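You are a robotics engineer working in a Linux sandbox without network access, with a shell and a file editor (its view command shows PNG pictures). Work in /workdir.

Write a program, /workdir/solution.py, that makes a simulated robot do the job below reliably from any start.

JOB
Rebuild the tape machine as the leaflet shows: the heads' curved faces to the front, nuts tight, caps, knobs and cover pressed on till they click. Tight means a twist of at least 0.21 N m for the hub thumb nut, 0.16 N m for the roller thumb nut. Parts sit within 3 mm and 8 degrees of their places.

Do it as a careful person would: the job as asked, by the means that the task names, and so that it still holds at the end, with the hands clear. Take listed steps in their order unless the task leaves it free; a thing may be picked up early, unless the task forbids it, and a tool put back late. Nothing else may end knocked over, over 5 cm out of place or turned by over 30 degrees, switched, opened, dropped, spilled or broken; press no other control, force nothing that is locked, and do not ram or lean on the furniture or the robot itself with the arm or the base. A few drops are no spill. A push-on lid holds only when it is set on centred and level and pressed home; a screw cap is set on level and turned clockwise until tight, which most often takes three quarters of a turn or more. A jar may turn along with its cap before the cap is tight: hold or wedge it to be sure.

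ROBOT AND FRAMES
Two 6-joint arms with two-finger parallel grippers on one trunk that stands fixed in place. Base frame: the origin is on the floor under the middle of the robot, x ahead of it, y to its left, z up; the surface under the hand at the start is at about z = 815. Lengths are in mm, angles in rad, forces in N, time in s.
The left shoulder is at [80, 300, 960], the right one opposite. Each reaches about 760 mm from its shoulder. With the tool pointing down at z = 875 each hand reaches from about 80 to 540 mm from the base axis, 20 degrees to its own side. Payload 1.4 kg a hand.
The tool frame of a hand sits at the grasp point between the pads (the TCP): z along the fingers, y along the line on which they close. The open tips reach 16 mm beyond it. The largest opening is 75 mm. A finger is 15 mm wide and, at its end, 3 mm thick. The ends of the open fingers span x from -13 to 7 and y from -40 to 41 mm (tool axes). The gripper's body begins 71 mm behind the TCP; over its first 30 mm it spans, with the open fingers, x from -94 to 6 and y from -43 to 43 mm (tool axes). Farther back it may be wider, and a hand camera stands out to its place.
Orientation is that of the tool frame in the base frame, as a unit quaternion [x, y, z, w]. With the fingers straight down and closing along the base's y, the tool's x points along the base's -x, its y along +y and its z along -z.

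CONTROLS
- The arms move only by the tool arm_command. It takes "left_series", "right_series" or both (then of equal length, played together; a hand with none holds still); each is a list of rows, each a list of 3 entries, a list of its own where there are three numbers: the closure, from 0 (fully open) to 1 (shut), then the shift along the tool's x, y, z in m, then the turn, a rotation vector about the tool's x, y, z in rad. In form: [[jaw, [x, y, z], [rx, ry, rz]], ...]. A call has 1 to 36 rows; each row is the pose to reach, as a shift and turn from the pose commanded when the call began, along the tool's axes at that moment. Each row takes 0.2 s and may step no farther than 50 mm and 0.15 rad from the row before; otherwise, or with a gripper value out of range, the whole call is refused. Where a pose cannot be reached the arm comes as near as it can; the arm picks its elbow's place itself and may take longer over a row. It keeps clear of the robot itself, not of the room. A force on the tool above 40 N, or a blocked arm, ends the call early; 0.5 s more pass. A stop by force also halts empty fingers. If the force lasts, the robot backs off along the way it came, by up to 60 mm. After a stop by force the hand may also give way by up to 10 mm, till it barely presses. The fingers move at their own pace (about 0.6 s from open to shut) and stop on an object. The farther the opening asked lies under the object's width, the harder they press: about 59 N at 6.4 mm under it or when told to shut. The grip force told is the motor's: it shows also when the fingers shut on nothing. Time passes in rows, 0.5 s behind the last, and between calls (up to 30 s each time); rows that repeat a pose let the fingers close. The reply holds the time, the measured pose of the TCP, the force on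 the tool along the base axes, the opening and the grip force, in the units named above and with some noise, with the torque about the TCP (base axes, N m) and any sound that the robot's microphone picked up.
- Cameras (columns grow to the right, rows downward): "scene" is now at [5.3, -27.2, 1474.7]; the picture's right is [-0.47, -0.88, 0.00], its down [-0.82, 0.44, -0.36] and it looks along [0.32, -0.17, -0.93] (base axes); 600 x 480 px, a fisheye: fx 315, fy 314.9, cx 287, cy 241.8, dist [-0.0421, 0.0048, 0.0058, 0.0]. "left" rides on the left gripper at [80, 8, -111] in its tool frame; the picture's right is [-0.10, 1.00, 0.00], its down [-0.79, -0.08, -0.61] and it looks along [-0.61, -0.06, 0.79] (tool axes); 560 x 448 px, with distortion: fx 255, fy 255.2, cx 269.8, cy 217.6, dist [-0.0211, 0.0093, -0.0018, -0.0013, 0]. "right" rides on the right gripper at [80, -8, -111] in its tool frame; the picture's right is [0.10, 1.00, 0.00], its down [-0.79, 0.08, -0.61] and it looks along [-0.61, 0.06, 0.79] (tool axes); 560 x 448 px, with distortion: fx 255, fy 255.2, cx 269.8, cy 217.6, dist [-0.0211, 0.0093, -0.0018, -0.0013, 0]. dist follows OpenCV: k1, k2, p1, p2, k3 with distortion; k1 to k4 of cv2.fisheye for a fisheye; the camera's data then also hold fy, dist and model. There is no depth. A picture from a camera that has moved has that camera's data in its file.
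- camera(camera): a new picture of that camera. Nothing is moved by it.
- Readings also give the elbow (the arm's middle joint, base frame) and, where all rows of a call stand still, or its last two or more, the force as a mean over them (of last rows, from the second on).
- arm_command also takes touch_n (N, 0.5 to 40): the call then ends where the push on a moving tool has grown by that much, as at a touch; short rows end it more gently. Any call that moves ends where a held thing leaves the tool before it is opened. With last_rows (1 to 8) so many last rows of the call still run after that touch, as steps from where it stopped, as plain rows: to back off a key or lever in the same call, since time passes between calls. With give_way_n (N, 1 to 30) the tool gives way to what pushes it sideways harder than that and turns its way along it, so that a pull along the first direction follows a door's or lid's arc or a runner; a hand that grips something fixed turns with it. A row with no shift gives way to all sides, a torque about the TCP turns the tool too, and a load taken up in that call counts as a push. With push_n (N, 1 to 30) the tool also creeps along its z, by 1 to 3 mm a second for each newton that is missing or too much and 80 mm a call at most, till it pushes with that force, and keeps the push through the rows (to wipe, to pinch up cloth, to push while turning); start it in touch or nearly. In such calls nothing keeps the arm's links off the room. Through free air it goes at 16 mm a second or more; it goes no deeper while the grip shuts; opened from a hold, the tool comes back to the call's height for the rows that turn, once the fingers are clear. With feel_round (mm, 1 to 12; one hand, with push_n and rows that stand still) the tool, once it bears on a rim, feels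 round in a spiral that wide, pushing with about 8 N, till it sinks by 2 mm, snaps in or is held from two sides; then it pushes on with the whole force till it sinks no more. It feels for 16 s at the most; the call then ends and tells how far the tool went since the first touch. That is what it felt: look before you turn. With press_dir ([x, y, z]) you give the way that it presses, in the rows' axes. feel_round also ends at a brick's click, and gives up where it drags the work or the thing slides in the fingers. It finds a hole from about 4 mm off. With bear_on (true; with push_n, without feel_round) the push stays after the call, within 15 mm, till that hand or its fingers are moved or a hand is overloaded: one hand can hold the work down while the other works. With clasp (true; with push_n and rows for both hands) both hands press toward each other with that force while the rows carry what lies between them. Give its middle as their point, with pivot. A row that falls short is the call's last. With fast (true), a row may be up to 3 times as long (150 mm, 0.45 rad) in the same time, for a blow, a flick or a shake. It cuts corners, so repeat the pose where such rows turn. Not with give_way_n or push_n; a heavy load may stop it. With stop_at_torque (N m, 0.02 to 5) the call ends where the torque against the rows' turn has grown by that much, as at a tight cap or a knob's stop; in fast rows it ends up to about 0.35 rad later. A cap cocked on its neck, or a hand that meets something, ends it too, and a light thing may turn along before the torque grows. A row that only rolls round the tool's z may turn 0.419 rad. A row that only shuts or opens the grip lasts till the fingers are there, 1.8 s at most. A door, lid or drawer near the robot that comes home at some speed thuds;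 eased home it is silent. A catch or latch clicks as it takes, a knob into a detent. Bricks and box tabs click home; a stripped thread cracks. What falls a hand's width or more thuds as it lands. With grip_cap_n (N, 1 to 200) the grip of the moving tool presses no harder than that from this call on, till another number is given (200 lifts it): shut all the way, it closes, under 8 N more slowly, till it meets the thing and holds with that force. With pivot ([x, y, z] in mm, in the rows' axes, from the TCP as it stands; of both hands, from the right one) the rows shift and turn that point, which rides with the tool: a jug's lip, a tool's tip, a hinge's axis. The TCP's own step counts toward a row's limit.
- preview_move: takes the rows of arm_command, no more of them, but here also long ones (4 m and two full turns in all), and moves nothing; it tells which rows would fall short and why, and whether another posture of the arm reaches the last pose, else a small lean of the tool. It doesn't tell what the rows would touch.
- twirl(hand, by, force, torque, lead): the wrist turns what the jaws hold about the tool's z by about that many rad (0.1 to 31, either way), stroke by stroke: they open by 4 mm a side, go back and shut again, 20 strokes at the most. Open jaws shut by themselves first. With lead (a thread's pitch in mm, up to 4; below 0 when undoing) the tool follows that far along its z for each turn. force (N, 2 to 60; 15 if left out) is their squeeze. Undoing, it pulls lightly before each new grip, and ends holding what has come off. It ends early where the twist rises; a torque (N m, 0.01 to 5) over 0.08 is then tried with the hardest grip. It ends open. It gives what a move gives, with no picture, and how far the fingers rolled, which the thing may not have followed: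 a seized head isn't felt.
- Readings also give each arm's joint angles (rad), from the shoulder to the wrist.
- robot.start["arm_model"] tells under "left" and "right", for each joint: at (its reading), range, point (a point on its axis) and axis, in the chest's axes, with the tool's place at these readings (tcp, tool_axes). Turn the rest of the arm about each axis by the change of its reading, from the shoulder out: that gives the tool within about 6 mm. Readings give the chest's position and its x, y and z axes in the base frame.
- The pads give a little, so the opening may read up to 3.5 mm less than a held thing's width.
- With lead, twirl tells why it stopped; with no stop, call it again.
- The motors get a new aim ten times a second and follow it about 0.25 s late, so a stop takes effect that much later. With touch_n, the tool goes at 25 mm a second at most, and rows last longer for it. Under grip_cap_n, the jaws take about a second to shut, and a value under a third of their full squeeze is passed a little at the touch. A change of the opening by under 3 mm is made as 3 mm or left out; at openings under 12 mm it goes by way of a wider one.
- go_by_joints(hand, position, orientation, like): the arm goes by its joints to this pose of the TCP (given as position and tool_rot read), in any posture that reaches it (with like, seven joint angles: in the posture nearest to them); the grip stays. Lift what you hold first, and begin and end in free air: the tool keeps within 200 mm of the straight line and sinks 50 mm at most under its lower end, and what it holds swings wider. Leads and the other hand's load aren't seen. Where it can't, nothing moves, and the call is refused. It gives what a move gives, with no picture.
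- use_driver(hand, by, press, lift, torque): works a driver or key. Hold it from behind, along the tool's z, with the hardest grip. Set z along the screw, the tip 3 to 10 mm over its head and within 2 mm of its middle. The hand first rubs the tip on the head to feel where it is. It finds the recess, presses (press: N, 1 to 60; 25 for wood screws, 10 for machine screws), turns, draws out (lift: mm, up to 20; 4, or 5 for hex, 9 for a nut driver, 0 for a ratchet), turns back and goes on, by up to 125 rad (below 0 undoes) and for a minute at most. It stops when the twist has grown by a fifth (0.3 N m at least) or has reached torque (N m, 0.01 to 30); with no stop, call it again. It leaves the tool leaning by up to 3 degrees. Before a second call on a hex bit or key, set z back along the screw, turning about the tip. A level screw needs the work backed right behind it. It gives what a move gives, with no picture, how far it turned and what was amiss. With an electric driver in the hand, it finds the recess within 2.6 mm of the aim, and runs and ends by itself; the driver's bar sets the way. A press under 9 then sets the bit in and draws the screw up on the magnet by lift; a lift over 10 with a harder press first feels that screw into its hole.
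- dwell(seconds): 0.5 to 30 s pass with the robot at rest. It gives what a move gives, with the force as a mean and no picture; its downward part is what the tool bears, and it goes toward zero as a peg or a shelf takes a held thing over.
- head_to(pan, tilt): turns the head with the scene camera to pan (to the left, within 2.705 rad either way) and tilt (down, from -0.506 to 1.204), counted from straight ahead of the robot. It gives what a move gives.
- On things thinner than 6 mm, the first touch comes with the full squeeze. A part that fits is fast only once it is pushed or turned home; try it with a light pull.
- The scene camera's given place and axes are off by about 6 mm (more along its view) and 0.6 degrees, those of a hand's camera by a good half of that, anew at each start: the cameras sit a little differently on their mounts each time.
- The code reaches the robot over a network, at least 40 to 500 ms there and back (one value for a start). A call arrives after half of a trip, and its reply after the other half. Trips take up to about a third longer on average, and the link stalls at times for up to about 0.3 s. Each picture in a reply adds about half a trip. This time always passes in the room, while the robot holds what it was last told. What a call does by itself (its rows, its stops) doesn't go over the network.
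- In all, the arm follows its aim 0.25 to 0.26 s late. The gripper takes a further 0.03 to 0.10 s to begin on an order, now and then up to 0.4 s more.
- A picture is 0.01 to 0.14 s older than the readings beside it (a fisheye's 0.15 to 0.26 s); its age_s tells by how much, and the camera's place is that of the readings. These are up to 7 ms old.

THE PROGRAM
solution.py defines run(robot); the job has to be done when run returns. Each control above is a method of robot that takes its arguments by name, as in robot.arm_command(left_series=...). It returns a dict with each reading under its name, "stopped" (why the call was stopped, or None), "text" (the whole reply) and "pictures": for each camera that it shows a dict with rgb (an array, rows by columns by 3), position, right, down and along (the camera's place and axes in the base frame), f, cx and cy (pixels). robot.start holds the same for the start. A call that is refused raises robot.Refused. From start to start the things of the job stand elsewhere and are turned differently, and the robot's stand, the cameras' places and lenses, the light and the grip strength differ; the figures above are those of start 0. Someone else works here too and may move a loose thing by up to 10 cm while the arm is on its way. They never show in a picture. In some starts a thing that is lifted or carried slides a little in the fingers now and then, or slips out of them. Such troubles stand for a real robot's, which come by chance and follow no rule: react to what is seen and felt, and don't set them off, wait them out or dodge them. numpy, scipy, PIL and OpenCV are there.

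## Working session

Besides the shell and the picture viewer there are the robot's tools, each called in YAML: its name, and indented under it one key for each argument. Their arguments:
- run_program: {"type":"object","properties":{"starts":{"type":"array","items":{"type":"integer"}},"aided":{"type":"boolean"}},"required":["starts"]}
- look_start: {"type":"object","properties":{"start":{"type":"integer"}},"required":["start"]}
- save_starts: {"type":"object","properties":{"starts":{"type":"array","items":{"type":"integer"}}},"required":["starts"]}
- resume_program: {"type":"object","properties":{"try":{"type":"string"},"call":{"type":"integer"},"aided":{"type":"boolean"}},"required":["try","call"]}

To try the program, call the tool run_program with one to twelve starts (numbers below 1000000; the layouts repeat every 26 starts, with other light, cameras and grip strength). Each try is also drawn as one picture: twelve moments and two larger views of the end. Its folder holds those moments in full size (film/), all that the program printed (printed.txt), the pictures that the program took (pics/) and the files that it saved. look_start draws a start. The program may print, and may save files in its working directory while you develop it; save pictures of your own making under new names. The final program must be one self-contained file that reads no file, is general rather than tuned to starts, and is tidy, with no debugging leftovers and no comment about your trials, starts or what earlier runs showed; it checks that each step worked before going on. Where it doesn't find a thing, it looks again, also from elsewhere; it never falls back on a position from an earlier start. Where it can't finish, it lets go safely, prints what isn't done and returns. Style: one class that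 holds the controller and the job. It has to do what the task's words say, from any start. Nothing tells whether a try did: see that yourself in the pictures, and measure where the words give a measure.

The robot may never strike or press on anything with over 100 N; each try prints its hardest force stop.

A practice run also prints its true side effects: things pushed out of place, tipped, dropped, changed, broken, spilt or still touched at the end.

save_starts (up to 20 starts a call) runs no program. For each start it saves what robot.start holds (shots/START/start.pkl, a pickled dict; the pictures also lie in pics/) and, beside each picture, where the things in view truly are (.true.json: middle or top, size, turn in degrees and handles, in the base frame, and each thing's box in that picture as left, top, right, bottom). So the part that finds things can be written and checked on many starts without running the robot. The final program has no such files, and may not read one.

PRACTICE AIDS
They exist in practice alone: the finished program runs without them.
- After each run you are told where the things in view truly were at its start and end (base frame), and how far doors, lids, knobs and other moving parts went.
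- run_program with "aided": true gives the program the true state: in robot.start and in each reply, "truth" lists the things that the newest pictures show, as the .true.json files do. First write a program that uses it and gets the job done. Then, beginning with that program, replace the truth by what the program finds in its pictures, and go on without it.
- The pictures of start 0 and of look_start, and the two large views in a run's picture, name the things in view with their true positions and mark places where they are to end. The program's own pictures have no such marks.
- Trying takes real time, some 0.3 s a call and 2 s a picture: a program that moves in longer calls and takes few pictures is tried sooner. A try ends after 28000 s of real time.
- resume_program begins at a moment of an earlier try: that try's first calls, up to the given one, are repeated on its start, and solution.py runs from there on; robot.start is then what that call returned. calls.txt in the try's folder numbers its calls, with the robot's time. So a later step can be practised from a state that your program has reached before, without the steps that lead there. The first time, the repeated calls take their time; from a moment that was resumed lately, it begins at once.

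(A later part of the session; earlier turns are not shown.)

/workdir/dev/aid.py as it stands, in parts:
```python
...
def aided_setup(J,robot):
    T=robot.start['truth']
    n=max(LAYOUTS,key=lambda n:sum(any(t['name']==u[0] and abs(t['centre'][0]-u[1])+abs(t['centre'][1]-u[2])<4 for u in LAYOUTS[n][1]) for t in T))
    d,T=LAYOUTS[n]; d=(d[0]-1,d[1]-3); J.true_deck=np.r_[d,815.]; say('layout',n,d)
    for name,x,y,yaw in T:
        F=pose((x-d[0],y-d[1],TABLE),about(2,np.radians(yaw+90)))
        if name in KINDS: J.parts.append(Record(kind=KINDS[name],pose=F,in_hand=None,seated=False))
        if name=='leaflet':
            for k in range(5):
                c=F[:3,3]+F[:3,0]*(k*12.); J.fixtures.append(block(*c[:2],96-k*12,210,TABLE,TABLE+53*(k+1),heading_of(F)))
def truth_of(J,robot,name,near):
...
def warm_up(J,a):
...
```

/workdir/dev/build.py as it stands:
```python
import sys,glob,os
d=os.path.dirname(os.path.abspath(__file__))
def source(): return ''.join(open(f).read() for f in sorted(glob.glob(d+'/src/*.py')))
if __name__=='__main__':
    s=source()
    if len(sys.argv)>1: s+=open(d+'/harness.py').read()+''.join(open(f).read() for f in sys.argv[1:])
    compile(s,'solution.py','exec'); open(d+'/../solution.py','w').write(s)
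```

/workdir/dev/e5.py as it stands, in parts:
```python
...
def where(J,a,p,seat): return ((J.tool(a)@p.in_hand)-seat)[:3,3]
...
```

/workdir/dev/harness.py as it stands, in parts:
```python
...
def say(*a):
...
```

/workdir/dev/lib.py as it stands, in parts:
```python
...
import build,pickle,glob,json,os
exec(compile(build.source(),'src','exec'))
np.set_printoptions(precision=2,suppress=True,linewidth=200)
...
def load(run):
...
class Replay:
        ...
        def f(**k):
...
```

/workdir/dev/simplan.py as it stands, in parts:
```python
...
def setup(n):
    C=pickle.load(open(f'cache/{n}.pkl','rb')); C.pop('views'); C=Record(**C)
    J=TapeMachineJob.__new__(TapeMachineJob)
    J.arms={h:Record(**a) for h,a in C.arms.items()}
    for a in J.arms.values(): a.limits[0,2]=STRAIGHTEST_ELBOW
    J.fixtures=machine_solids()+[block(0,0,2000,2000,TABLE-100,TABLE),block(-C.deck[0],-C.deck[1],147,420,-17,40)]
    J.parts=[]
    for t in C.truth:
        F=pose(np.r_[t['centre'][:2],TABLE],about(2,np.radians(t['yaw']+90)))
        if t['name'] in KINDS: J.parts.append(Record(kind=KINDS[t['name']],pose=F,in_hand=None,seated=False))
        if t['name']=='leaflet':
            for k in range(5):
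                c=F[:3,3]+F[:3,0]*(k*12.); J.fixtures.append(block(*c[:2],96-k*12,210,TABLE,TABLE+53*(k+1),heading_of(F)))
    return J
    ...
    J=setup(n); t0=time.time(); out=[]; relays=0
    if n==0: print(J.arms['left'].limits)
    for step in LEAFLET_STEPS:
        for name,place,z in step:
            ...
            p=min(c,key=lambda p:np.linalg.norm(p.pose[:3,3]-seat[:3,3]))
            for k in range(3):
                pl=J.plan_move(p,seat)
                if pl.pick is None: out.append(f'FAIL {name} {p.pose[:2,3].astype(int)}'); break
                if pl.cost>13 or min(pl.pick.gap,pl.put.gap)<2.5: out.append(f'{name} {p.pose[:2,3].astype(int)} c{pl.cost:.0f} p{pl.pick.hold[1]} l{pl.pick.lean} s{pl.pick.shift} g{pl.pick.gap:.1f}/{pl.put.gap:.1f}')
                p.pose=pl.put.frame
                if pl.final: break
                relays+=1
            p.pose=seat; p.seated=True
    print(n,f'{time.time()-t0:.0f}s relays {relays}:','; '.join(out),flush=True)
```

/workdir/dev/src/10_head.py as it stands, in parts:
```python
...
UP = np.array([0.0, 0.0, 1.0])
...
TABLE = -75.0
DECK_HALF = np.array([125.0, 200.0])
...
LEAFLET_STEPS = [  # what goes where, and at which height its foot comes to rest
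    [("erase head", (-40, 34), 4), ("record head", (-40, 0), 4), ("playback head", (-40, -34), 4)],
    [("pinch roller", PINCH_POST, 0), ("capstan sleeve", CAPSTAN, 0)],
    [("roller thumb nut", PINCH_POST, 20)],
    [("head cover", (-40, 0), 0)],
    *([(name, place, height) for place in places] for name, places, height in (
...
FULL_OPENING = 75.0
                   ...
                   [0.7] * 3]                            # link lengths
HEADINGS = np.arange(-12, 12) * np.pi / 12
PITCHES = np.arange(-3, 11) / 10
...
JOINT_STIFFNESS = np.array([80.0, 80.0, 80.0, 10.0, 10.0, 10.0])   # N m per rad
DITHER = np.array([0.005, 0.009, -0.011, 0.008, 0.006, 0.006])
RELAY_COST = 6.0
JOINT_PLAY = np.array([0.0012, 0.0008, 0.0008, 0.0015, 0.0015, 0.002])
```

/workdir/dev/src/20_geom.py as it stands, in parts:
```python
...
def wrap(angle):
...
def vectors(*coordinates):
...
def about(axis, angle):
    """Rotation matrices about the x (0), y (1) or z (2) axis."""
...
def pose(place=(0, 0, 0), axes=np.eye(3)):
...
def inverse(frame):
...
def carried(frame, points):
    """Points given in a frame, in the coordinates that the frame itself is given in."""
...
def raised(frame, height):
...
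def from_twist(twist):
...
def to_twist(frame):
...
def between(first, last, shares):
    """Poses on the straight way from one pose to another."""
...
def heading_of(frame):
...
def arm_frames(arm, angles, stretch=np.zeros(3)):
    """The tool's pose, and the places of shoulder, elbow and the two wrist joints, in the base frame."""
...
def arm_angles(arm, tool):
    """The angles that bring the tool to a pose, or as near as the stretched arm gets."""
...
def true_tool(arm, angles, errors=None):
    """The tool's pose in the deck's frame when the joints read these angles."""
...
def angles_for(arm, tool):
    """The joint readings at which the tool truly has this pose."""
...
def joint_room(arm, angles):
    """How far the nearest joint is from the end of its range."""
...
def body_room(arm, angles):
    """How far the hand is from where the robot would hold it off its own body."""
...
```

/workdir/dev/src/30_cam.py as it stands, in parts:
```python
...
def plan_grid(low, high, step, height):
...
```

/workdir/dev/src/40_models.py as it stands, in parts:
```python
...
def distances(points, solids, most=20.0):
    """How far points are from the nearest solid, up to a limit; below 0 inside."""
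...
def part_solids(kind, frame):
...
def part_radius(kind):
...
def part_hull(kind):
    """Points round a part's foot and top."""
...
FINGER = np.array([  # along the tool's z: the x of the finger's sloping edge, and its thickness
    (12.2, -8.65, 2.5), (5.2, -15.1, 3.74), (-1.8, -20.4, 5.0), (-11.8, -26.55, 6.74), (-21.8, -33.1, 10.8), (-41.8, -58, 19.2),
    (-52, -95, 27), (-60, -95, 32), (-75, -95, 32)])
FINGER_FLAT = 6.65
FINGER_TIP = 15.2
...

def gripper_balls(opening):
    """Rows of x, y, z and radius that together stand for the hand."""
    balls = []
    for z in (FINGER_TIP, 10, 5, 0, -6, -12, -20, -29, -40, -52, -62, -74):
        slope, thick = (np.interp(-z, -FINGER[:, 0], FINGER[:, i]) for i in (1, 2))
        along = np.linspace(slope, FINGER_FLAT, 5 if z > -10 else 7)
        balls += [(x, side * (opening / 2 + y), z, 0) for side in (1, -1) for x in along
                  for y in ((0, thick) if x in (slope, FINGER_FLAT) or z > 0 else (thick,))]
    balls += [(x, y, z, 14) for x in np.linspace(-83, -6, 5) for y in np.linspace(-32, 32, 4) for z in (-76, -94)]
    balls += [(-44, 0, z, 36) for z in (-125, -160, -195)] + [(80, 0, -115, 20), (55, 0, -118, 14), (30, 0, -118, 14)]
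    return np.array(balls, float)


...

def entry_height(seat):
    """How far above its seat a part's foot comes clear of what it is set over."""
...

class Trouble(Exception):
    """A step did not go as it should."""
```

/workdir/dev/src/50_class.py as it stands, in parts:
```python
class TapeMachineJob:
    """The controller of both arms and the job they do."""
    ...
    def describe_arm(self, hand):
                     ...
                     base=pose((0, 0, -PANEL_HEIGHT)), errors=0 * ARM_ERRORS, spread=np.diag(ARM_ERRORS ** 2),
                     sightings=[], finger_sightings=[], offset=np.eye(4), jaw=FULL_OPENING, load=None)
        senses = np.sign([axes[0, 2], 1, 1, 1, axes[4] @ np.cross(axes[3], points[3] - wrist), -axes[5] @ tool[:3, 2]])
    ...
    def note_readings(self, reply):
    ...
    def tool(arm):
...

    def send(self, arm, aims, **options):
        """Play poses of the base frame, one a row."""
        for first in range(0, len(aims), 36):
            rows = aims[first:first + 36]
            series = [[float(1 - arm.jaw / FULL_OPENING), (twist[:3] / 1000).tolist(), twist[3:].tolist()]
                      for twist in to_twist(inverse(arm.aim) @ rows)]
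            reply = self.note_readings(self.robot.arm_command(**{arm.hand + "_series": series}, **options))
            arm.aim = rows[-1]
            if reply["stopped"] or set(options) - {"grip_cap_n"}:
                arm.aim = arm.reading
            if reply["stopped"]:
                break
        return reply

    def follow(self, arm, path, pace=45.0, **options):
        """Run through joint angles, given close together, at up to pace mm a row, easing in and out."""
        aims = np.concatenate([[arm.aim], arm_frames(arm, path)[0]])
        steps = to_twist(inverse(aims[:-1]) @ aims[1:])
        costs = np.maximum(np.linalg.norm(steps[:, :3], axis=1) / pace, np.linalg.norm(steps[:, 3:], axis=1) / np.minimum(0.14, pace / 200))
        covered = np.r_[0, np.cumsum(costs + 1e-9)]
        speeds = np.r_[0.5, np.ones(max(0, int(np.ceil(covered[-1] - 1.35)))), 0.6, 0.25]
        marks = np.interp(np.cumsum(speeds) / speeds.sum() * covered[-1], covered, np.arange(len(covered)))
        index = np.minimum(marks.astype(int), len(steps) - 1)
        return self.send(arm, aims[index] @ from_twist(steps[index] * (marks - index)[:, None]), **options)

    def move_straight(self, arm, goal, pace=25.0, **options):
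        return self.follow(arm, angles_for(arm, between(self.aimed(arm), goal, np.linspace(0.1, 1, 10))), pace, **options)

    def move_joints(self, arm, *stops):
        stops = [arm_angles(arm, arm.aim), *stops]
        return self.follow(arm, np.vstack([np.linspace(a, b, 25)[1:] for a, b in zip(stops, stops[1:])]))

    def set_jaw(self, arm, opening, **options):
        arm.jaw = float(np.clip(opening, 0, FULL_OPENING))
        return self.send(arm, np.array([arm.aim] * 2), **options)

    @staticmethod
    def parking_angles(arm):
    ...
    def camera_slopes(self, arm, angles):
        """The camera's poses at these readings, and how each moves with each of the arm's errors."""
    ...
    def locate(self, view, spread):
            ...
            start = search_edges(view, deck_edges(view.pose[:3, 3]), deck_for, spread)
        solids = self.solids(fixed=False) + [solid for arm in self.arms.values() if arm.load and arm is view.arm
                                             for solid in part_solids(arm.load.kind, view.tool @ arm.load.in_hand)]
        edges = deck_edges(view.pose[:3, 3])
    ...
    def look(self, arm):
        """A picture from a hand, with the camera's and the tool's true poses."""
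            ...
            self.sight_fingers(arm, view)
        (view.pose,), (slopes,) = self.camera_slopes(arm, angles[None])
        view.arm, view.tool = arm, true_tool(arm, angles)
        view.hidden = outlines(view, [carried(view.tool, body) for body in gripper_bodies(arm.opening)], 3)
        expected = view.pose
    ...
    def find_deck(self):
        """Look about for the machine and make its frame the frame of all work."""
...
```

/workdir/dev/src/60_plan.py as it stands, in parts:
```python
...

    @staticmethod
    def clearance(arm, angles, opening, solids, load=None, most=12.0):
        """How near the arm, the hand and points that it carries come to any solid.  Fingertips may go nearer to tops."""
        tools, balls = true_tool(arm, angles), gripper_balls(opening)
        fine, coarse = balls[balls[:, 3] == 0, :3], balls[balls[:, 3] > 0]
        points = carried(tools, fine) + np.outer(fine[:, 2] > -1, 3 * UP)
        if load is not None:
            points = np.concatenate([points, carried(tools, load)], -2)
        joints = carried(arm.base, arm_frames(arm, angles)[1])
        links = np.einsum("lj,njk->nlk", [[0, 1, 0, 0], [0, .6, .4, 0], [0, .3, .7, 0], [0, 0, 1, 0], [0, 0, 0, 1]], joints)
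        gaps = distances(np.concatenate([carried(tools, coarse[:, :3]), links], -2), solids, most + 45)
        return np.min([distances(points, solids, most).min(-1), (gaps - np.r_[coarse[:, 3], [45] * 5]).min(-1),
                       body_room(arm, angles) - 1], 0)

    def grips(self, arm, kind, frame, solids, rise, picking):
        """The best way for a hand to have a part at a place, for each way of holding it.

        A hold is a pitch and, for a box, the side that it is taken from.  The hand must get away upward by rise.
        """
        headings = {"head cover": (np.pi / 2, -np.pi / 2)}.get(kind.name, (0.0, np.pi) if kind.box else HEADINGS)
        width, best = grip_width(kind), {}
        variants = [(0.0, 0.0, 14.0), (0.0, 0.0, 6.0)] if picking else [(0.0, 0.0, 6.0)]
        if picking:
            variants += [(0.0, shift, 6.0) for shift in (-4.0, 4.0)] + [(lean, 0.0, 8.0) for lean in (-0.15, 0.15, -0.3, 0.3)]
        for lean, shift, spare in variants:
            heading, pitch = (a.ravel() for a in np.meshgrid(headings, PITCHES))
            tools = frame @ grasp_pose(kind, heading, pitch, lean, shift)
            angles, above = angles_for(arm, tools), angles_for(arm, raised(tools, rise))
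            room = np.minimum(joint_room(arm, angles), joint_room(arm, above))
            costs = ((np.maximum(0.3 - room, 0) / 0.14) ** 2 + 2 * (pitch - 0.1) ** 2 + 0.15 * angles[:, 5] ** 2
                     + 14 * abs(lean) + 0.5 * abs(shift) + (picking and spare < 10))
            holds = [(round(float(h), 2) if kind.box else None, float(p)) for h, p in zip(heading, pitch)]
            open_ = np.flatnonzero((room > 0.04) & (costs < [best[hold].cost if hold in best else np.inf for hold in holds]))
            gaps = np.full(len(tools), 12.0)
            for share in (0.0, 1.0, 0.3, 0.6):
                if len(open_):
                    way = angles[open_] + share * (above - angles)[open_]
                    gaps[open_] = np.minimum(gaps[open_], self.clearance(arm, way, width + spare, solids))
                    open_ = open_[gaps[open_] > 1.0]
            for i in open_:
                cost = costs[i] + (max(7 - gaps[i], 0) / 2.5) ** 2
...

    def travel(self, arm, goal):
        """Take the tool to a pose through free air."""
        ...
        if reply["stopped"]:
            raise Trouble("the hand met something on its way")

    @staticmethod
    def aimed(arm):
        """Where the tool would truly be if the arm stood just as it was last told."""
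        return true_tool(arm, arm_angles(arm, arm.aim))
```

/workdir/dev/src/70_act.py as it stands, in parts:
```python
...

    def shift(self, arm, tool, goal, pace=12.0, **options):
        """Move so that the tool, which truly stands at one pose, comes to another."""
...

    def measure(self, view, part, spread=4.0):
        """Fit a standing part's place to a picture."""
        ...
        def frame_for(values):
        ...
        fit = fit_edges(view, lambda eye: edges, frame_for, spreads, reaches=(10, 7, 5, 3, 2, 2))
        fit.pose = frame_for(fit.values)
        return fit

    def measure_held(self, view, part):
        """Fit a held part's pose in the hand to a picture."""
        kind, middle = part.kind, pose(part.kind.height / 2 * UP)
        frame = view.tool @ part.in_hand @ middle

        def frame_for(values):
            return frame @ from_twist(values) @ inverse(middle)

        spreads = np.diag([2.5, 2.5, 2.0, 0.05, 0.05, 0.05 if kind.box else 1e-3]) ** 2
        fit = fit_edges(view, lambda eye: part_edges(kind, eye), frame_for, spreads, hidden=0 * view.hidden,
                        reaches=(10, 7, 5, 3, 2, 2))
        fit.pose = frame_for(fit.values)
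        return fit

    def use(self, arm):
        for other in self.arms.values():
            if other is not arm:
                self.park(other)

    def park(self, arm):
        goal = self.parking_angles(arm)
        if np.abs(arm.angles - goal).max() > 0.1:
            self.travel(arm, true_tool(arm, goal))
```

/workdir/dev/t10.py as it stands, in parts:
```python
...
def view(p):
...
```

```bash
cd /workdir/dev
python3 - <<'E'
s=open('src/40_models.py').read()
i=s.index('def gripper_balls'); j=s.index('def entry_height')
s=s[:i]+'''def finger_points():
    """Points on the shut fingers, each with the side (1 or -1) that it opens to."""
    points = []
    for z in (FINGER_TIP, 10, 5, 0, -6, -12, -20, -29, -40, -52, -62, -74):
        slope, thick = (np.interp(-z, -FINGER[:, 0], FINGER[:, i]) for i in (1, 2))
        points += [(x, side * y, z, side) for side in (1, -1) for x in np.linspace(slope, FINGER_FLAT, 5 if z > -10 else 7)
                   for y in ((0, thick) if x in (slope, FINGER_FLAT) or z > 0 else (thick,))]
    return np.array(points, float)


FINGER_POINTS = finger_points()
HAND_BALLS = np.array([(x, y, z, 14) for x in np.linspace(-83, -6, 5) for y in np.linspace(-32, 32, 4) for z in (-76, -94)]
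                      + [(-44, 0, z, 36) for z in (-125, -160, -195)]
                      + [(80, 0, -115, 20), (55, 0, -118, 14), (30, 0, -118, 14)], float)


def grip_width(kind, heading=0.0):
    """How wide a part is between pads that close across a heading in its frame."""
    if not kind.box:
        return np.full(np.shape(heading), 2.0 * kind.tiers[-1][0])
    (deep, wide), cos, sin = kind.box, np.abs(np.cos(heading)) + 1e-9, np.abs(np.sin(heading)) + 1e-9
    return 2 * np.minimum(deep * sin + wide * cos, np.minimum((deep + 10 * cos) / sin, (wide + 10 * sin) / cos))


def holds(kind, heading, pitch, style):
    """Tool poses in a part's frame, their ways out, the widths gripped, and whether both pads get hold of it."""
    width, lean = grip_width(kind, heading), abs(style.lean)
    lowest = 2 + (style.spare / 2 + 2.5) * np.sin(lean)
    highest = kind.height - (5 + width * np.sin(lean)) / np.cos(lean)
    usual = {"hub adaptor": 9.0, "guide roller": 2.0, "head cover": 16.0}.get(kind.name, max(3.0, kind.height - 15.0))
    tips = np.maximum(highest if style.shallow else np.minimum(usual - width * np.sin(lean), highest), lowest)
    leaning = about(2, heading) @ about(0, style.lean)
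    above_tips = FINGER_TIP * np.cos(pitch) + np.maximum(FINGER_FLAT * np.sin(pitch), FINGER[0, 1] * np.sin(pitch))
    place = vectors(style.shift * (3 + 0.35 * part_radius(kind)) - 1 - 7 * pitch, (tips + kind.height) / 2 * np.sin(style.lean),
                    width / 2 * np.sin(lean) + tips * np.cos(lean) + above_tips)
    out = vectors(-style.slant * np.tan(pitch), 0, 1) * (kind.height + 12 - tips)[..., None]
    place, out = ((leaning @ vector[..., None])[..., 0] for vector in (place, out))
    return (pose(place, leaning @ about(1, np.pi - pitch)), out,
            width * np.cos(lean) + (kind.height - tips) * np.sin(lean), highest >= lowest)


'''+s[j:]
open('src/40_models.py','w').write(s)

s=open('src/10_head.py').read()
i=s.index('HEADINGS ='); j=s.index('STRAIGHTEST')
s=s[:i]+'''HEADINGS = np.arange(-24, 24) * np.pi / 24
PITCHES = np.arange(-6, 11) / 10
STYLES = sorted((  # ways to grip: leaning sideways, off the middle, high up, with little room round the part, coming in aslant
    Record(lean=lean, shift=shift, shallow=shallow, spare=spare, slant=slant,
           cost=12 * abs(lean) + 3.5 * abs(shift) ** 1.5 + 3 * shallow + (spare < 10) + 0.5 * slant)
    for lean in (0, 0.1, -0.1, 0.2, -0.2, 0.3, -0.3, 0.42, -0.42) for shift in (0, 0.5, -0.5, 1, -1) for shallow in (False, True)
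    for spare, slant in ((14, 0), (7, 0), (7, 0.8))), key=lambda style: style.cost)
'''+s[j:]
open('src/10_head.py','w').write(s)

s=open('src/60_plan.py').read()
i=s.index('    @staticmethod\n    def clearance'); j=s.index('    def travel')
s=s[:i]+'''    @staticmethod
    def clearance(arm, angles, opening, solids, load=None, most=12.0):
        """How near the arm, the hand and points that it carries come to any solid.  Fingertips may go nearer to tops."""
        tools = true_tool(arm, angles)
        fingers = FINGER_POINTS[:, :3] + vectors(0, np.multiply.outer(opening, FINGER_POINTS[:, 3] / 2), 0)
        points = carried(tools, fingers) + np.outer(FINGER_POINTS[:, 2] > -1, 3 * UP)
        if load is not None:
            points = np.concatenate([points, carried(tools, load)], -2)
        joints = carried(arm.base, arm_frames(arm, angles)[1])
        links = np.einsum("lj,njk->nlk", [[0, 1, 0, 0], [0, .6, .4, 0], [0, .3, .7, 0], [0, 0, 1, 0], [0, 0, 0, 1]], joints)
        gaps = distances(np.concatenate([carried(tools, HAND_BALLS[:, :3]), links], -2), solids, most + 45)
        return np.min([distances(points, solids, most).min(-1), (gaps - np.r_[HAND_BALLS[:, 3], [45] * 5]).min(-1),
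                       body_room(arm, angles) - 1], 0)

    def rate(self, arm, tools, outs, openings, solids, limits=np.inf):
        """The cost of having the tool at poses and of leaving them by the ways out; endless where it is over the limits."""
        angles, away = angles_for(arm, tools), angles_for(arm, pose(outs) @ tools)
        room = np.minimum(joint_room(arm, angles), joint_room(arm, away))
        costs = (np.maximum(0.3 - room, 0) / 0.13) ** 2 + 2 * (1 + tools[:, 2, 2]) + 0.15 * angles[:, 5] ** 2
        open_ = np.flatnonzero((room > 0.03) & (costs < limits))
        gaps, openings = np.zeros(len(tools)), np.broadcast_to(openings, len(tools))
        gaps[open_] = 12
        for share in (0.0, 1.0, 0.3, 0.6):
            if len(open_):
                way = angles[open_] + share * (away - angles)[open_]
                gaps[open_] = np.minimum(gaps[open_], self.clearance(arm, way, openings[open_], solids))
                open_ = open_[gaps[open_] > LEAST_GAP]
        return np.where(gaps > LEAST_GAP, costs + (np.maximum(7 - gaps, 0) / 2.2) ** 2, np.inf)

    def picks(self, kind, frame, solids, styles=STYLES):
        """The best grips on a standing part, one for each hand and way of holding it."""
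        heading, pitch = (a.ravel() for a in np.meshgrid(HEADINGS, PITCHES))
        sides = np.round(heading / (np.pi / 2), 2) % 4 * bool(kind.box)
        best = {}
        for style in styles:
            limit = min([pick.cost for pick in best.values()], default=np.inf) + RELAY_COST
            if style.cost > limit - 3:
                break
            tools, outs, widths, firm = holds(kind, heading, pitch, style)
            openings = widths + style.spare + 3 * (sides % 1 > 0)
            extra = np.where(firm & (openings <= FULL_OPENING), style.cost + 3 * (sides % 1 > 0), np.inf)
            for arm in self.arms.values():
                costs = self.rate(arm, frame @ tools, outs @ frame[:3, :3].T, openings, solids, limit - extra) + extra
                for i in np.flatnonzero(costs < limit):
                    key = (arm.hand, sides[i], pitch[i], style.lean, style.shift, style.shallow)
                    if key not in best or costs[i] < best[key].cost:
                        best[key] = Record(arm=arm, cost=costs[i], hold=tools[i], out=frame[:3, :3] @ outs[i], width=widths[i],
                                           opening=openings[i], square=sides[i] % 1 == 0 and style.lean == 0)
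        return sorted(best.values(), key=lambda pick: pick.cost)

    def best_put(self, arm, hold, width, frames, rise, solids, extra=0.0):
        """Of a part's possible poses, the one that a hand with this hold sets it in best."""
        costs = self.rate(arm, frames @ hold, np.tile(rise * UP, (len(frames), 1)), width + 6, solids) + extra
        return Record(cost=costs.min(), frame=frames[np.argmin(costs)])

    def best_seating(self, arm, hold, width, kind, seat, solids):
        yaws = {"head cover": [0, np.pi]}.get(kind.name, [0] if kind.box else HEADINGS)
        return self.best_put(arm, hold, width, seat @ pose(axes=about(2, yaws)), entry_height(seat) + 8, solids)

    def direct_move(self, picks, kind, seat, solids):
        """The cheapest of the grips that let a part be seated as it is held."""
        best = Record(cost=np.inf, pick=None, direct=True)
        for pick in picks:
            if pick.square and pick.cost < best.cost:
                cost = pick.cost + self.best_seating(pick.arm, pick.hold, pick.width, kind, seat, solids).cost
                if cost < best.cost:
                    best = Record(cost=cost, pick=pick, direct=True)
        return best

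    def waiting_places(self, part, seat, solids):
        """Poses on the panel or the table from which a part is easily taken to its seat, and what that costs."""
        kind = part.kind
        spots = np.vstack([plan_grid((-100, -170), (105, 171), 10, 0.0).reshape(-1, 3),
                           plan_grid((-240, -440), (160, 441), 20, TABLE).reshape(-1, 3)])
        room = distances(spots + 2.5 * UP, [solid for solid in solids if solid[7] > 2 or TABLE < solid[7] < 0], 70)
        room = np.minimum(room, np.where(spots[:, 2] == 0, (DECK_HALF - (0, 12) - np.abs(spots[:, :2])).min(1) + 12,
                                         distances(spots + 5 * UP, self.fixtures[:1], 200) - 30)) - min(part_radius(kind), 30)
        room[~self.on_table(spots, 60)] = 0
        reaches = [np.linalg.norm((spots - carried(arm.base, arm.foot[None]))[:, :2], axis=1) for arm in self.arms.values()]
        costs = (np.maximum(np.max(reaches, 0) - 440, 0) / 40 + np.maximum(30 - room, 0) / 6 + (spots[:, 2] < 0)
                 + np.linalg.norm(spots - seat[:3, 3], axis=1) / 300)
        chosen, frames, onward = [], [], []
        for i in np.argsort(costs):
            if room[i] > 12 and len(chosen) < 12 and all(np.linalg.norm(spots[i] - other) > 80 for other in chosen):
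                chosen.append(spots[i])
        for spot in chosen:
            for yaw in HEADINGS[::6] if kind.box else [0.0]:
                frame = pose(spot, about(2, yaw))
                hull = carried(frame, part_hull(kind))
                if (distances(hull + 2.5 * UP, [solid for solid in solids if solid[7] > spot[2] + 2]).min() > 8
                        and (spot[2] < 0 or (np.abs(hull[:, :2]) < DECK_HALF - (0, 13)).all())):
                    cost = self.direct_move(self.picks(kind, frame, solids, STYLES[:1]), kind, seat, solids).cost
                    for turn in (0, 0.26, -0.26) if kind.box else HEADINGS[::2]:
                        frames.append(frame @ pose(axes=about(2, turn)))
                        onward.append(min(cost, 20) + 0.5 * (spot[2] < 0))
        return np.array(frames).reshape(-1, 4, 4), np.array(onward)

    def on_table(self, points, margin):
        return points[..., 0] > -240 + margin

    def plan_move(self, part, seat):
        """The grip for a part's next move: to its seat, or to a place from which it can be taken there better."""
        kind, solids = part.kind, self.solids(without=part)
        picks = self.picks(kind, part.pose, solids)
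        plan = self.direct_move(picks, kind, seat, solids)
        detour = RELAY_COST * (1 + part.moves)
        if picks and picks[0].cost + detour + 2 < plan.cost:
            frames, onward = self.waiting_places(part, seat, solids)
            for pick in picks[:20] if len(frames) else ():
                if pick.cost + detour + onward.min() < plan.cost:
                    put = self.best_put(pick.arm, pick.hold, pick.width, frames, kind.height + 10, solids, onward)
                    if pick.cost + detour + put.cost < plan.cost:
                        plan = Record(cost=pick.cost + detour + put.cost, pick=pick, direct=False, frame=put.frame)
        return plan

'''+s[j:]
open('src/60_plan.py','w').write(s)
s=open('src/10_head.py').read().replace("RELAY_COST =","LEAST_GAP = 1.5\nRELAY_COST =")
open('src/10_head.py','w').write(s)
s=open('simplan.py').read()
i=s.index("            for k in range(3):"); j=s.index("            p.pose=seat; p.seated")
s=s[:i]+'''            for k in range(3):
                t1=time.time(); p.moves=k; pl=J.plan_move(p,seat)
                if pl.pick is None: out.append(f'FAIL {name} {p.pose[:2,3].astype(int)} {time.time()-t1:.0f}s'); break
                if pl.pick.cost>9 or k==1 and not pl.direct or pl.direct and pl.cost-pl.pick.cost>6: out.append(f'{name} {p.pose[:2,3].astype(int)} c{pl.pick.cost:.0f}/{pl.cost:.0f} {time.time()-t1:.0f}s')
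                if pl.direct: break
                relays+=1; p.pose=pl.frame
'''+s[j:]
s=s.replace("    if n==0: print(J.arms['left'].limits)\n","")
open('simplan.py','w').write(s)
E
export OMP_NUM_THREADS=1; (python3 simplan.py $(seq 0 11) > /tmp/p1.txt 2>&1 &  python3 simplan.py $(seq 12 23) > /tmp/p2.txt 2>&1; wait); cat /tmp/p1.txt /tmp/p2.txt
```

```text
src:890: RuntimeWarning: invalid value encountered in subtract
0 25s relays 0: 
1 30s relays 1: 
2 42s relays 0: FAIL capstan sleeve [-155  142] 15s
3 27s relays 0: 
4 33s relays 0: 
5 34s relays 0: 
6 48s relays 1: FAIL record head [-152  173] 11s
7 30s relays 0: 
8 31s relays 0: 
9 23s relays 0: FAIL reel table [167 -43] 1s
10 55s relays 1: FAIL guide roller [-144  -11] 17s
11 34s relays 1: pinch roller [175 -56] c14/20 4s; reel table [185  60] c9/9 2s
src:890: RuntimeWarning: invalid value encountered in subtract
12 22s relays 0: 
13 32s relays 0: 
14 28s relays 1: 
15 40s relays 0: 
16 30s relays 1: 
17 30s relays 0: reel table [182 133] c9/9 2s
18 27s relays 0: 
19 31s relays 0: reel table [174 161] c11/11 1s; FAIL reel table [ 181 -152] 1s
20 72s relays 2: 
21 52s relays 1: capstan sleeve [-130   33] c11/18 17s; hub thumb nut [176 169] c10/10 2s
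22 30s relays 0: 
23 28s relays 0: FAIL guide roller [272 331] 1s; FAIL reel table [187  19] 1s
```

```bash
cd /workdir/dev; python3 - <<'E'
s=open('src/50_class.py').read()
i=s.index('    def send('); j=s.index('    def move_joints')
s=s[:i]+'''    def send(self, arm, aims, **options):
        """Play poses of the base frame, one a row."""
        for first in range(0, len(aims), 36):
            rows = aims[first:first + 36]
            series = [[float(1 - arm.jaw / FULL_OPENING), (twist[:3] / 1000).tolist(), twist[3:].tolist()]
                      for twist in to_twist(inverse(arm.aim) @ rows)]
            reply = self.note_readings(self.robot.arm_command(**{arm.hand + "_series": series}, **options))
            arm.aim = arm.reading if reply["stopped"] else rows[-1]
            arm.fell_short |= "out of reach" in reply["text"]
            if reply["stopped"]:
                break
        return reply

    def follow(self, arm, path, pace=45.0, ending=(), **options):
        """Run through joint angles, given close together, at up to pace mm a row, easing in and out.

        The ending holds joint angles for rows that follow as they are.
        """
        aims = np.concatenate([[arm.aim], arm_frames(arm, path)[0]])
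        steps = to_twist(inverse(aims[:-1]) @ aims[1:])
        costs = np.maximum(np.linalg.norm(steps[:, :3], axis=1) / pace,
                           np.linalg.norm(steps[:, 3:], axis=1) / np.minimum(0.14, pace / 200))
        covered = np.r_[0, np.cumsum(costs + 1e-9)]
        speeds = np.r_[0.5, np.ones(max(0, int(np.ceil(covered[-1] - 1.35)))), 0.6, 0.25]
        marks = np.interp(np.cumsum(speeds) / speeds.sum() * covered[-1], covered, np.arange(len(covered)))
        index = np.minimum(marks.astype(int), len(steps) - 1)
        rows = aims[index] @ from_twist(steps[index] * (marks - index)[:, None])
        return self.send(arm, np.concatenate([rows, arm_frames(arm, np.reshape(ending, (-1, 6)))[0]]), **options)

    def move_straight(self, arm, goal, pace=25.0, shake=False, **options):
        """With shake, a dying shake at the end frees the joints from their friction."""
        path = angles_for(arm, between(self.aimed(arm), goal, np.linspace(0.1, 1, 10)))
        ending = path[-1] + np.outer([1.5, 1.5, -1.1, -1.1, 0.8, 0.8, -0.5, -0.5, 0.25, 0], DITHER) if shake else ()
        return self.follow(arm, path, pace, ending, **options)

'''+s[j:]
s=s.replace("jaw=FULL_OPENING, load=None)","jaw=FULL_OPENING, load=None,\n                     fell_short=False)")
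s=s.replace("""        (view.pose,), (slopes,) = self.camera_slopes(arm, angles[None])
        view.arm, view.tool = arm, true_tool(arm, angles)
""","""        (camera,), (slopes,) = self.camera_slopes(arm, angles[None])
        view.arm, view.pose, view.tool = arm, arm.offset @ camera, arm.offset @ true_tool(arm, angles)
""")
s=s.replace("if arm.load and arm is view.arm\n                                             for solid in part_solids(arm.load.kind, view.tool @ arm.load.in_hand)]","if arm.load and arm is view.arm\n                                             for solid in part_solids(arm.load.kind, view.tool @ arm.load.in_hand)]")
open('src/50_class.py','w').write(s)
s=open('src/60_plan.py').read()
s=s.replace("""            raise Trouble("the hand met something on its way")
""","""            raise Trouble("the hand met something on its way")
        if arm.fell_short or np.linalg.norm((arm.aim - arm.reading)[:3, 3]) > 9:
            arm.aim, arm.fell_short = arm.reading, False
            self.move_straight(arm, goal, 12)
""")
s=s.replace("openings, solids, limit - extra) + extra","openings, solids, min(limit, 1e3) - extra) + extra")
open('src/60_plan.py','w').write(s)
s=open('build.py').read()
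s=s.replace("    if len(sys.argv)>1: s+=","    if len(sys.argv)==1: s=''.join(l for l in s.splitlines(True) if '#DBG' not in l)\n    if len(sys.argv)>1: s+=")
open('build.py','w').write(s)
s=open('lib.py').read()
s=s.replace("exec(compile(build","def say(*a): pass\nexec(compile(build")
open('lib.py','w').write(s)
s=open('aid.py').read()
s=s.replace("in_hand=None,seated=False)","in_hand=None,seated=False,moves=0)")
open('aid.py','w').write(s)
s=open('src/70_act.py').read()
i=s.index('    def shift('); j=s.index('    def measure(')
s=s[:i]+'''    def shift(self, arm, goal, pace=12.0, **options):
        """Move by as much as the tool truly is from a goal."""
        return self.move_straight(arm, goal @ inverse(self.tool(arm)) @ self.aimed(arm), pace, **options)

    def settle(self, arm, goal, tolerance=0.8):
        """Bring the tool to a pose in free air, exactly above all in x and y."""
        aim = inverse(arm.offset) @ goal
        for _ in range(4):
            if self.move_straight(arm, aim, 12, shake=True)["stopped"]:
                raise Trouble("the hand met something")
            miss = (goal - self.tool(arm))[:3, 3]
            say('    settle',miss) #DBG
            if np.hypot(*miss[:2]) < tolerance and abs(miss[2]) < 2.5 or arm.fell_short:
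                return
            aim = between(self.tool(arm), goal, 0.8) @ inverse(self.tool(arm)) @ aim

    def circle_down(self, arm, start, depths, radii):
        """Rows that lie by depths under a pose and go round it at radii, so that a part finds its way onto a post."""
        turns = np.arange(len(depths)) * np.pi / 3
        offsets = vectors(radii * np.cos(turns), radii * np.sin(turns), -np.asarray(depths))
        offsets = np.vstack([offsets, offsets[-1] * (0, 0, 1)])
        return self.send(arm, arm_frames(arm, angles_for(arm, pose(offsets) @ start))[0])

    @staticmethod
    def bearing(arm, angles, point, force, torque=(0, 0, 0)):
        """How far beyond these angles the joints must be told to go for the tool to bear on a point."""
        tools = true_tool(arm, angles + np.vstack([np.zeros(6), 1e-5 * np.eye(6)]))
        moves = to_twist(pose(-point) @ tools[1:] @ inverse(tools[0]) @ pose(point)) / 1e-5
        return (moves[:, :3] @ force / 1000 + moves[:, 3:] @ torque) / JOINT_STIFFNESS

'''+s[j:]
s=s.replace("""        fit.pose = frame_for(fit.values)
        return fit

    def measure_held""","""        fit.pose = frame_for(fit.values)
        say('  measure',view.call,view.located,fit.values,fit.hits,fit.seen) #DBG
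        if fit.share > 0.5:
            level = pose(-fit.values[2] * UP)
            part.pose = level @ fit.pose
            view.arm.offset = level @ view.arm.offset
        return fit

    def measure_held""")
s=s.replace("""        fit.pose = frame_for(fit.values)
        return fit

    def use""","""        fit.pose = frame_for(fit.values)
        say('  held',view.call,view.fit and (view.fit.hits,view.fit.seen),fit.values,fit.hits,fit.seen) #DBG
        if fit.share > 0.5:
            part.in_hand = inverse(view.tool) @ fit.pose
        return fit

    def pick_up(self, part, pick):
        arm = pick.arm
        self.use(arm)
        arm.jaw = pick.opening
        self.travel(arm, pose(pick.out) @ part.pose @ pick.hold)
        self.measure(self.look(arm), part)
        goal = part.pose @ pick.hold
        self.settle(arm, pose(pick.out) @ goal, 1.2)
        self.shift(arm, goal)
        self.measure(self.look(arm), part, 2.0)
        goal = part.pose @ pick.hold
        say('  down',(goal - self.tool(arm))[:3, 3]) #DBG
        if np.linalg.norm((goal - self.tool(arm))[:3, 3]) > 1.5:
            self.shift(arm, goal)
        self.set_jaw(arm, 0)
        say('  grip',arm.opening,pick.width,(goal - self.tool(arm))[:3, 3]) #DBG
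        part.in_hand, arm.load = inverse(self.tool(arm)) @ part.pose, part
        self.move_straight(arm, pose(pick.out) @ self.aimed(arm))

    def held_pose(self, arm):
        return self.tool(arm) @ arm.load.in_hand

    def thread_on(self, arm, seat, entry):
        """Lower the held part over its post, as far as it goes freely."""
        part = arm.load
        for _ in range(5):
            self.measure_held(self.look(arm), part)
            self.settle(arm, raised(seat, entry + 4) @ inverse(part.in_hand))
            start, gap = self.aimed(arm), self.held_pose(arm)[2, 3] - seat[2, 3] - entry
            self.circle_down(arm, start, np.linspace(1, gap + 8, 9), 1.5)
            say('  first',(self.held_pose(arm)-seat)[:3,3],entry,arm.force) #DBG
            if self.held_pose(arm)[2, 3] - seat[2, 3] > entry - 3.5:
                self.circle_down(arm, start, np.full(18, gap + 8), np.linspace(2, 7, 18))
                say('  spiral',(self.held_pose(arm)-seat)[:3,3],arm.force) #DBG
            if self.held_pose(arm)[2, 3] - seat[2, 3] <= entry - 3.5:
                reply = self.circle_down(arm, start, np.linspace(gap + 8, gap + entry + 8, 6 + int(entry / 4)), 1.5)
                say('  home',(self.held_pose(arm)-seat)[:3,3],arm.force,'click' in reply['text']) #DBG
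                return True
            self.move_straight(arm, start, 12)
        return False

    def use""")
open('src/70_act.py','w').write(s)
E
cat > e5.py <<'E'
def extra(r): return ' | '.join(l for l in r['text'].split('\n') if not any(l.startswith(p) for p in('time','left_','right_','chest','head pan','truth','left joints','right joints')))[:200]
def experiment(robot):
    J=TapeMachineJob(robot)
    for a in J.arms.values(): J.move_joints(a,J.parking_angles(a))
    J.find_deck(); aided_setup(J,robot)
    for a in J.arms.values(): warm_up(J,a); J.park(a)
    for si,step in enumerate(LEAFLET_STEPS):
        for name,place,z in (step if si<2 else step[-1:]):
            seat=pose((*place,z)); p=min([p for p in J.parts if p.kind.name==name and not p.seated],key=lambda p:np.linalg.norm(p.pose[:3,3]-seat[:3,3]))
            for attempt in range(2):
                pl=J.plan_move(p,seat); say('==',name,robot.t,len(robot.log),pl.direct,pl.pick and (pl.pick.arm.hand,round(pl.pick.cost,1),round(pl.cost,1),'pitch',np.arccos(-pl.pick.hold[2,2]).round(2)))
                if not pl.pick: break
                a=pl.pick.arm; J.pick_up(p,pl.pick); hold=inverse(p.in_hand)
                H=entry_height(seat) if pl.direct else 4
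                S=J.best_seating(a,pl.pick.hold,pl.pick.width,p.kind,seat,J.solids()).frame if pl.direct else pl.frame
                J.travel(a,raised(S@hold,H+10))
                if pl.direct:
                    if not J.thread_on(a,S,H): say('GAVE UP'); return
                else: J.shift(a,raised(S,-2)@hold)
                def where(): return (J.held_pose(a)-S)[:3,3]
                if pl.direct and p.kind.fit=='click':
                    q=a.angles.copy(); q0=angles_for(a,raised(true_tool(a,q),-where()[2])); last=0
                    for F in (6,10,15,20,25,30,35):
                        r=J.follow(a,q0+np.outer(np.linspace(last,F,5)[1:],J.bearing(a,q,S[:3,3]+p.kind.height*UP,-UP)),10); last=F
                        say('  push',F,where(),a.force,r['stopped'],extra(r))
                        if 'click' in r['text'] or r['stopped']: break
                    J.follow(a,np.linspace(arm_angles(a,a.aim),a.angles,6)[1:],20)
                v=J.look(a); f=J.measure_held(v,p); say('  seated',(f.pose-S)[:3,3],truth_of(J,robot,name,S[:3,3]))
                if pl.direct and p.kind.fit=='screw':
                    c=pose(S[:3,3]); base=raised(true_tool(a,a.angles),-3)
                    ts=np.arange(-16,17)/20; q=angles_for(a,c@pose(axes=about(2,ts))@inverse(c)@base); ok=(joint_room(a,q)>.03)&(J.clearance(a,q,a.opening+8,J.solids())>0)
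                    lo=hi=16
                    while lo>0 and ok[lo-1]: lo-=1
                    while hi<32 and ok[hi+1]: hi+=1
                    say('  strokes',ts[lo],ts[hi]); now=16; total=0
                    def lag(): return wrap(heading_of(a.reading)-heading_of(a.aim)).round(3)
                    for s in range(14):
                        if now>lo:
                            h0=heading_of(a.reading); r=J.follow(a,q[lo:now][::-1],14,stop_at_torque=0.25); total+=wrap(h0-heading_of(a.reading))
                            say('  turn',round(total,2),where(),'lag',lag(),r[a.hand+'_moment'],a.force,r['stopped'],extra(r))
                            if r['stopped']: break
                        J.set_jaw(a,pl.pick.width+8); J.follow(a,q[lo:hi+1],28); now=hi; J.set_jaw(a,0)
                        if s%3==2: J.look(a); say('   ',truth_of(J,robot,name,S[:3,3]))
                    for k in range(8 if name[0]=='h' else 3):
                        h0=heading_of(a.reading); r=J.move_straight(a,c@pose(axes=about(2,-.03*(1+k//3)))@inverse(c)@J.aimed(a)); total+=wrap(h0-heading_of(a.reading))
                        say('  more',round(total,3),'lag',lag(),r[a.hand+'_moment'],extra(r))
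                    J.follow(a,a.angles[None])
                J.set_jaw(a,pl.pick.width+7); p.in_hand=None; a.load=None; p.pose=S; p.seated=pl.direct; p.moves+=1
                J.move_straight(a,raised(J.aimed(a),p.kind.height+20)); v=J.look(a); f=J.measure(v,p,2); say('  after',truth_of(J,robot,name,S[:3,3]))
                if pl.direct: break
    for a in J.arms.values(): J.park(a)
E
python3 build.py aid.py e5.py
```

```text
  File "<stdin>", line 113
    def use""","""        fit.pose = frame_for(fit.values)
               ^^^^^^^^^^^^^^^^^^^^^^^^^^^^^^^^^^^^^^^^^^^
SyntaxError: invalid syntax. Perhaps you forgot a comma?
```

run_program:
  starts: [12,13]
  aided: true

```text
start 12: the program ran to its end; ended at 46 s after 19 calls; force stops 0; side effects: none; picture: runs/017_start12/film.png
truly, at the start (base frame, mm): reel table middle [493.0, 375.0, 747.0], turned 57.0 degrees; hub adaptor middle [649.0, 175.0, 753.0], turned -111.0 degrees; guide roller middle [629.0, -32.0, 750.0], turned -158.0 degrees; reel table middle [621.0, -342.0, 747.0], turned 124.0 degrees; hub adaptor middle [280.0, -529.0, 753.0], turned -133.0 degrees; guide roller middle [638.0, -131.0, 750.0], turned 64.0 degrees; erase head middle [355.0, 247.0, 751.0], turned -8.0 degrees; record head middle [294.0, 196.0, 751.0], turned -146.0 degrees; playback head middle [391.0, 181.0, 751.0], turned -129.0 degrees; capstan sleeve middle [497.0, 175.0, 752.0], turned -121.0 degrees; pinch roller middle [263.0, -261.0, 750.0], turned 117.0 degrees; hub thumb nut middle [566.0, 143.0, 748.0], turned -102.0 degrees; roller cap middle [355.0, 334.0, 747.0], turned -33.0 degrees; level knob middle [488.0, 256.0, 750.0], turned -88.0 degrees; hub thumb nut middle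 [529.0, -336.0, 748.0], turned -5.0 degrees; roller cap middle [385.0, -479.0, 747.0], turned -136.0 degrees
truly, at the end (base frame, mm): reel table middle [493.0, 375.0, 747.0], turned 57.0 degrees; hub adaptor middle [649.0, 175.0, 753.0], turned -111.0 degrees; guide roller middle [629.0, -32.0, 750.0], turned -158.0 degrees; reel table middle [621.0, -342.0, 747.0], turned 124.0 degrees; hub adaptor middle [280.0, -529.0, 753.0], turned -133.0 degrees; guide roller middle [638.0, -131.0, 750.0], turned 64.0 degrees; erase head middle [355.0, 247.0, 751.0], turned -8.0 degrees; record head middle [294.0, 196.0, 751.0], turned -146.0 degrees; playback head middle [391.0, 181.0, 751.0], turned -129.0 degrees; capstan sleeve middle [497.0, 175.0, 752.0], turned -121.0 degrees; pinch roller middle [263.0, -261.0, 750.0], turned 117.0 degrees; hub thumb nut middle [566.0, 143.0, 748.0], turned -102.0 degrees; roller cap middle [355.0, 334.0, 747.0], turned -33.0 degrees; level knob middle [488.0, 256.0, 750.0], turned -88.0 degrees; hub thumb nut middle [529.0, -336.0, 748.0], turned -5.0 degrees; roller cap middle [385.0, -479.0, 747.0], turned -136.0 degrees
ment
    pl=J.plan_move(p,seat); say('==',name,robot.t,len(robot.log),pl.direct,pl.pick and (pl.pick.arm.hand,round(pl.pick.cost,1),round(pl.cost,1),'pitch',np.arccos(-pl.pick.hold[2,2]).round(2)))
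  File "solution.py", line 953, in plan_move
    detour = RELAY_COST * (1 + part.moves)
                               ^^^^^^^^^^
AttributeError: 'types.SimpleNamespace' object has no attribute 'moves'

start 13: the program ran to its end; ended at 39 s after 19 calls; force stops 0; side effects: none; picture: runs/017_start13/film.png
truly, at the start (base frame, mm): reel table middle [724.0, 388.0, 747.0], turned 163.0 degrees; hub adaptor middle [271.0, 533.0, 753.0], turned -53.0 degrees; guide roller middle [249.0, 211.0, 750.0], turned 110.0 degrees; reel table middle [628.0, -258.0, 747.0], turned -72.0 degrees; hub adaptor middle [495.0, -254.0, 753.0], turned 9.0 degrees; guide roller middle [574.0, -186.0, 750.0], turned 71.0 degrees; erase head middle [249.0, 331.0, 751.0], turned -104.0 degrees; record head middle [356.0, 445.0, 751.0], turned -127.0 degrees; playback head middle [326.0, 362.0, 751.0], turned -143.0 degrees; capstan sleeve middle [270.0, 422.0, 752.0], turned 77.0 degrees; pinch roller middle [282.0, 50.0, 750.0], turned -105.0 degrees; hub thumb nut middle [433.0, 404.0, 748.0], turned -109.0 degrees; roller cap middle [480.0, 531.0, 747.0], turned -82.0 degrees; level knob middle [429.0, 497.0, 750.0], turned -100.0 degrees; hub thumb nut middle [480.0, -181.0, 748.0], turned -77.0 degrees; roller cap middle [364.0, -220.0, 747.0], turned -31.0 degrees
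truly, at the end (base frame, mm): reel table middle [724.0, 388.0, 747.0], turned 163.0 degrees; hub adaptor middle [271.0, 533.0, 753.0], turned -53.0 degrees; guide roller middle [249.0, 211.0, 750.0], turned 110.0 degrees; reel table middle [628.0, -258.0, 747.0], turned -72.0 degrees; hub adaptor middle [495.0, -254.0, 753.0], turned 9.0 degrees; guide roller middle [574.0, -186.0, 750.0], turned 71.0 degrees; erase head middle [249.0, 331.0, 751.0], turned -104.0 degrees; record head middle [356.0, 445.0, 751.0], turned -127.0 degrees; playback head middle [326.0, 362.0, 751.0], turned -143.0 degrees; capstan sleeve middle [270.0, 422.0, 752.0], turned 77.0 degrees; pinch roller middle [282.0, 50.0, 750.0], turned -105.0 degrees; hub thumb nut middle [433.0, 404.0, 748.0], turned -109.0 degrees; roller cap middle [480.0, 531.0, 747.0], turned -82.0 degrees; level knob middle [429.0, 497.0, 750.0], turned -100.0 degrees; hub thumb nut middle [480.0, -181.0, 748.0], turned -77.0 degrees; roller cap middle [364.0, -220.0, 747.0], turned -31.0 degrees
ment
    pl=J.plan_move(p,seat); say('==',name,robot.t,len(robot.log),pl.direct,pl.pick and (pl.pick.arm.hand,round(pl.pick.cost,1),round(pl.cost,1),'pitch',np.arccos(-pl.pick.hold[2,2]).round(2)))
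  File "solution.py", line 953, in plan_move
    detour = RELAY_COST * (1 + part.moves)
                               ^^^^^^^^^^
AttributeError: 'types.SimpleNamespace' object has no attribute 'moves'
```

```bash
cd /workdir/dev; grep -v settle ../runs/017_start12/out.txt | tr -s ' ' | sed 's/np.float64//g; s/array//g' | cut -c1-250 | tail -n +8
```

```text
Traceback (most recent call last):
 File "solution.py", line 1086, in run
 experiment(lg)
 ~~~~~~~~~~^^^^
 File "solution.py", line 1125, in experiment
 pl=J.plan_move(p,seat); say('==',name,robot.t,len(robot.log),pl.direct,pl.pick and (pl.pick.arm.hand,round(pl.pick.cost,1),round(pl.cost,1),'pitch',np.arccos(-pl.pick.hold[2,2]).round(2)))
 File "solution.py", line 953, in plan_move
 detour = RELAY_COST * (1 + part.moves)
 ^^^^^^^^^^
AttributeError: 'types.SimpleNamespace' object has no attribute 'moves'
```

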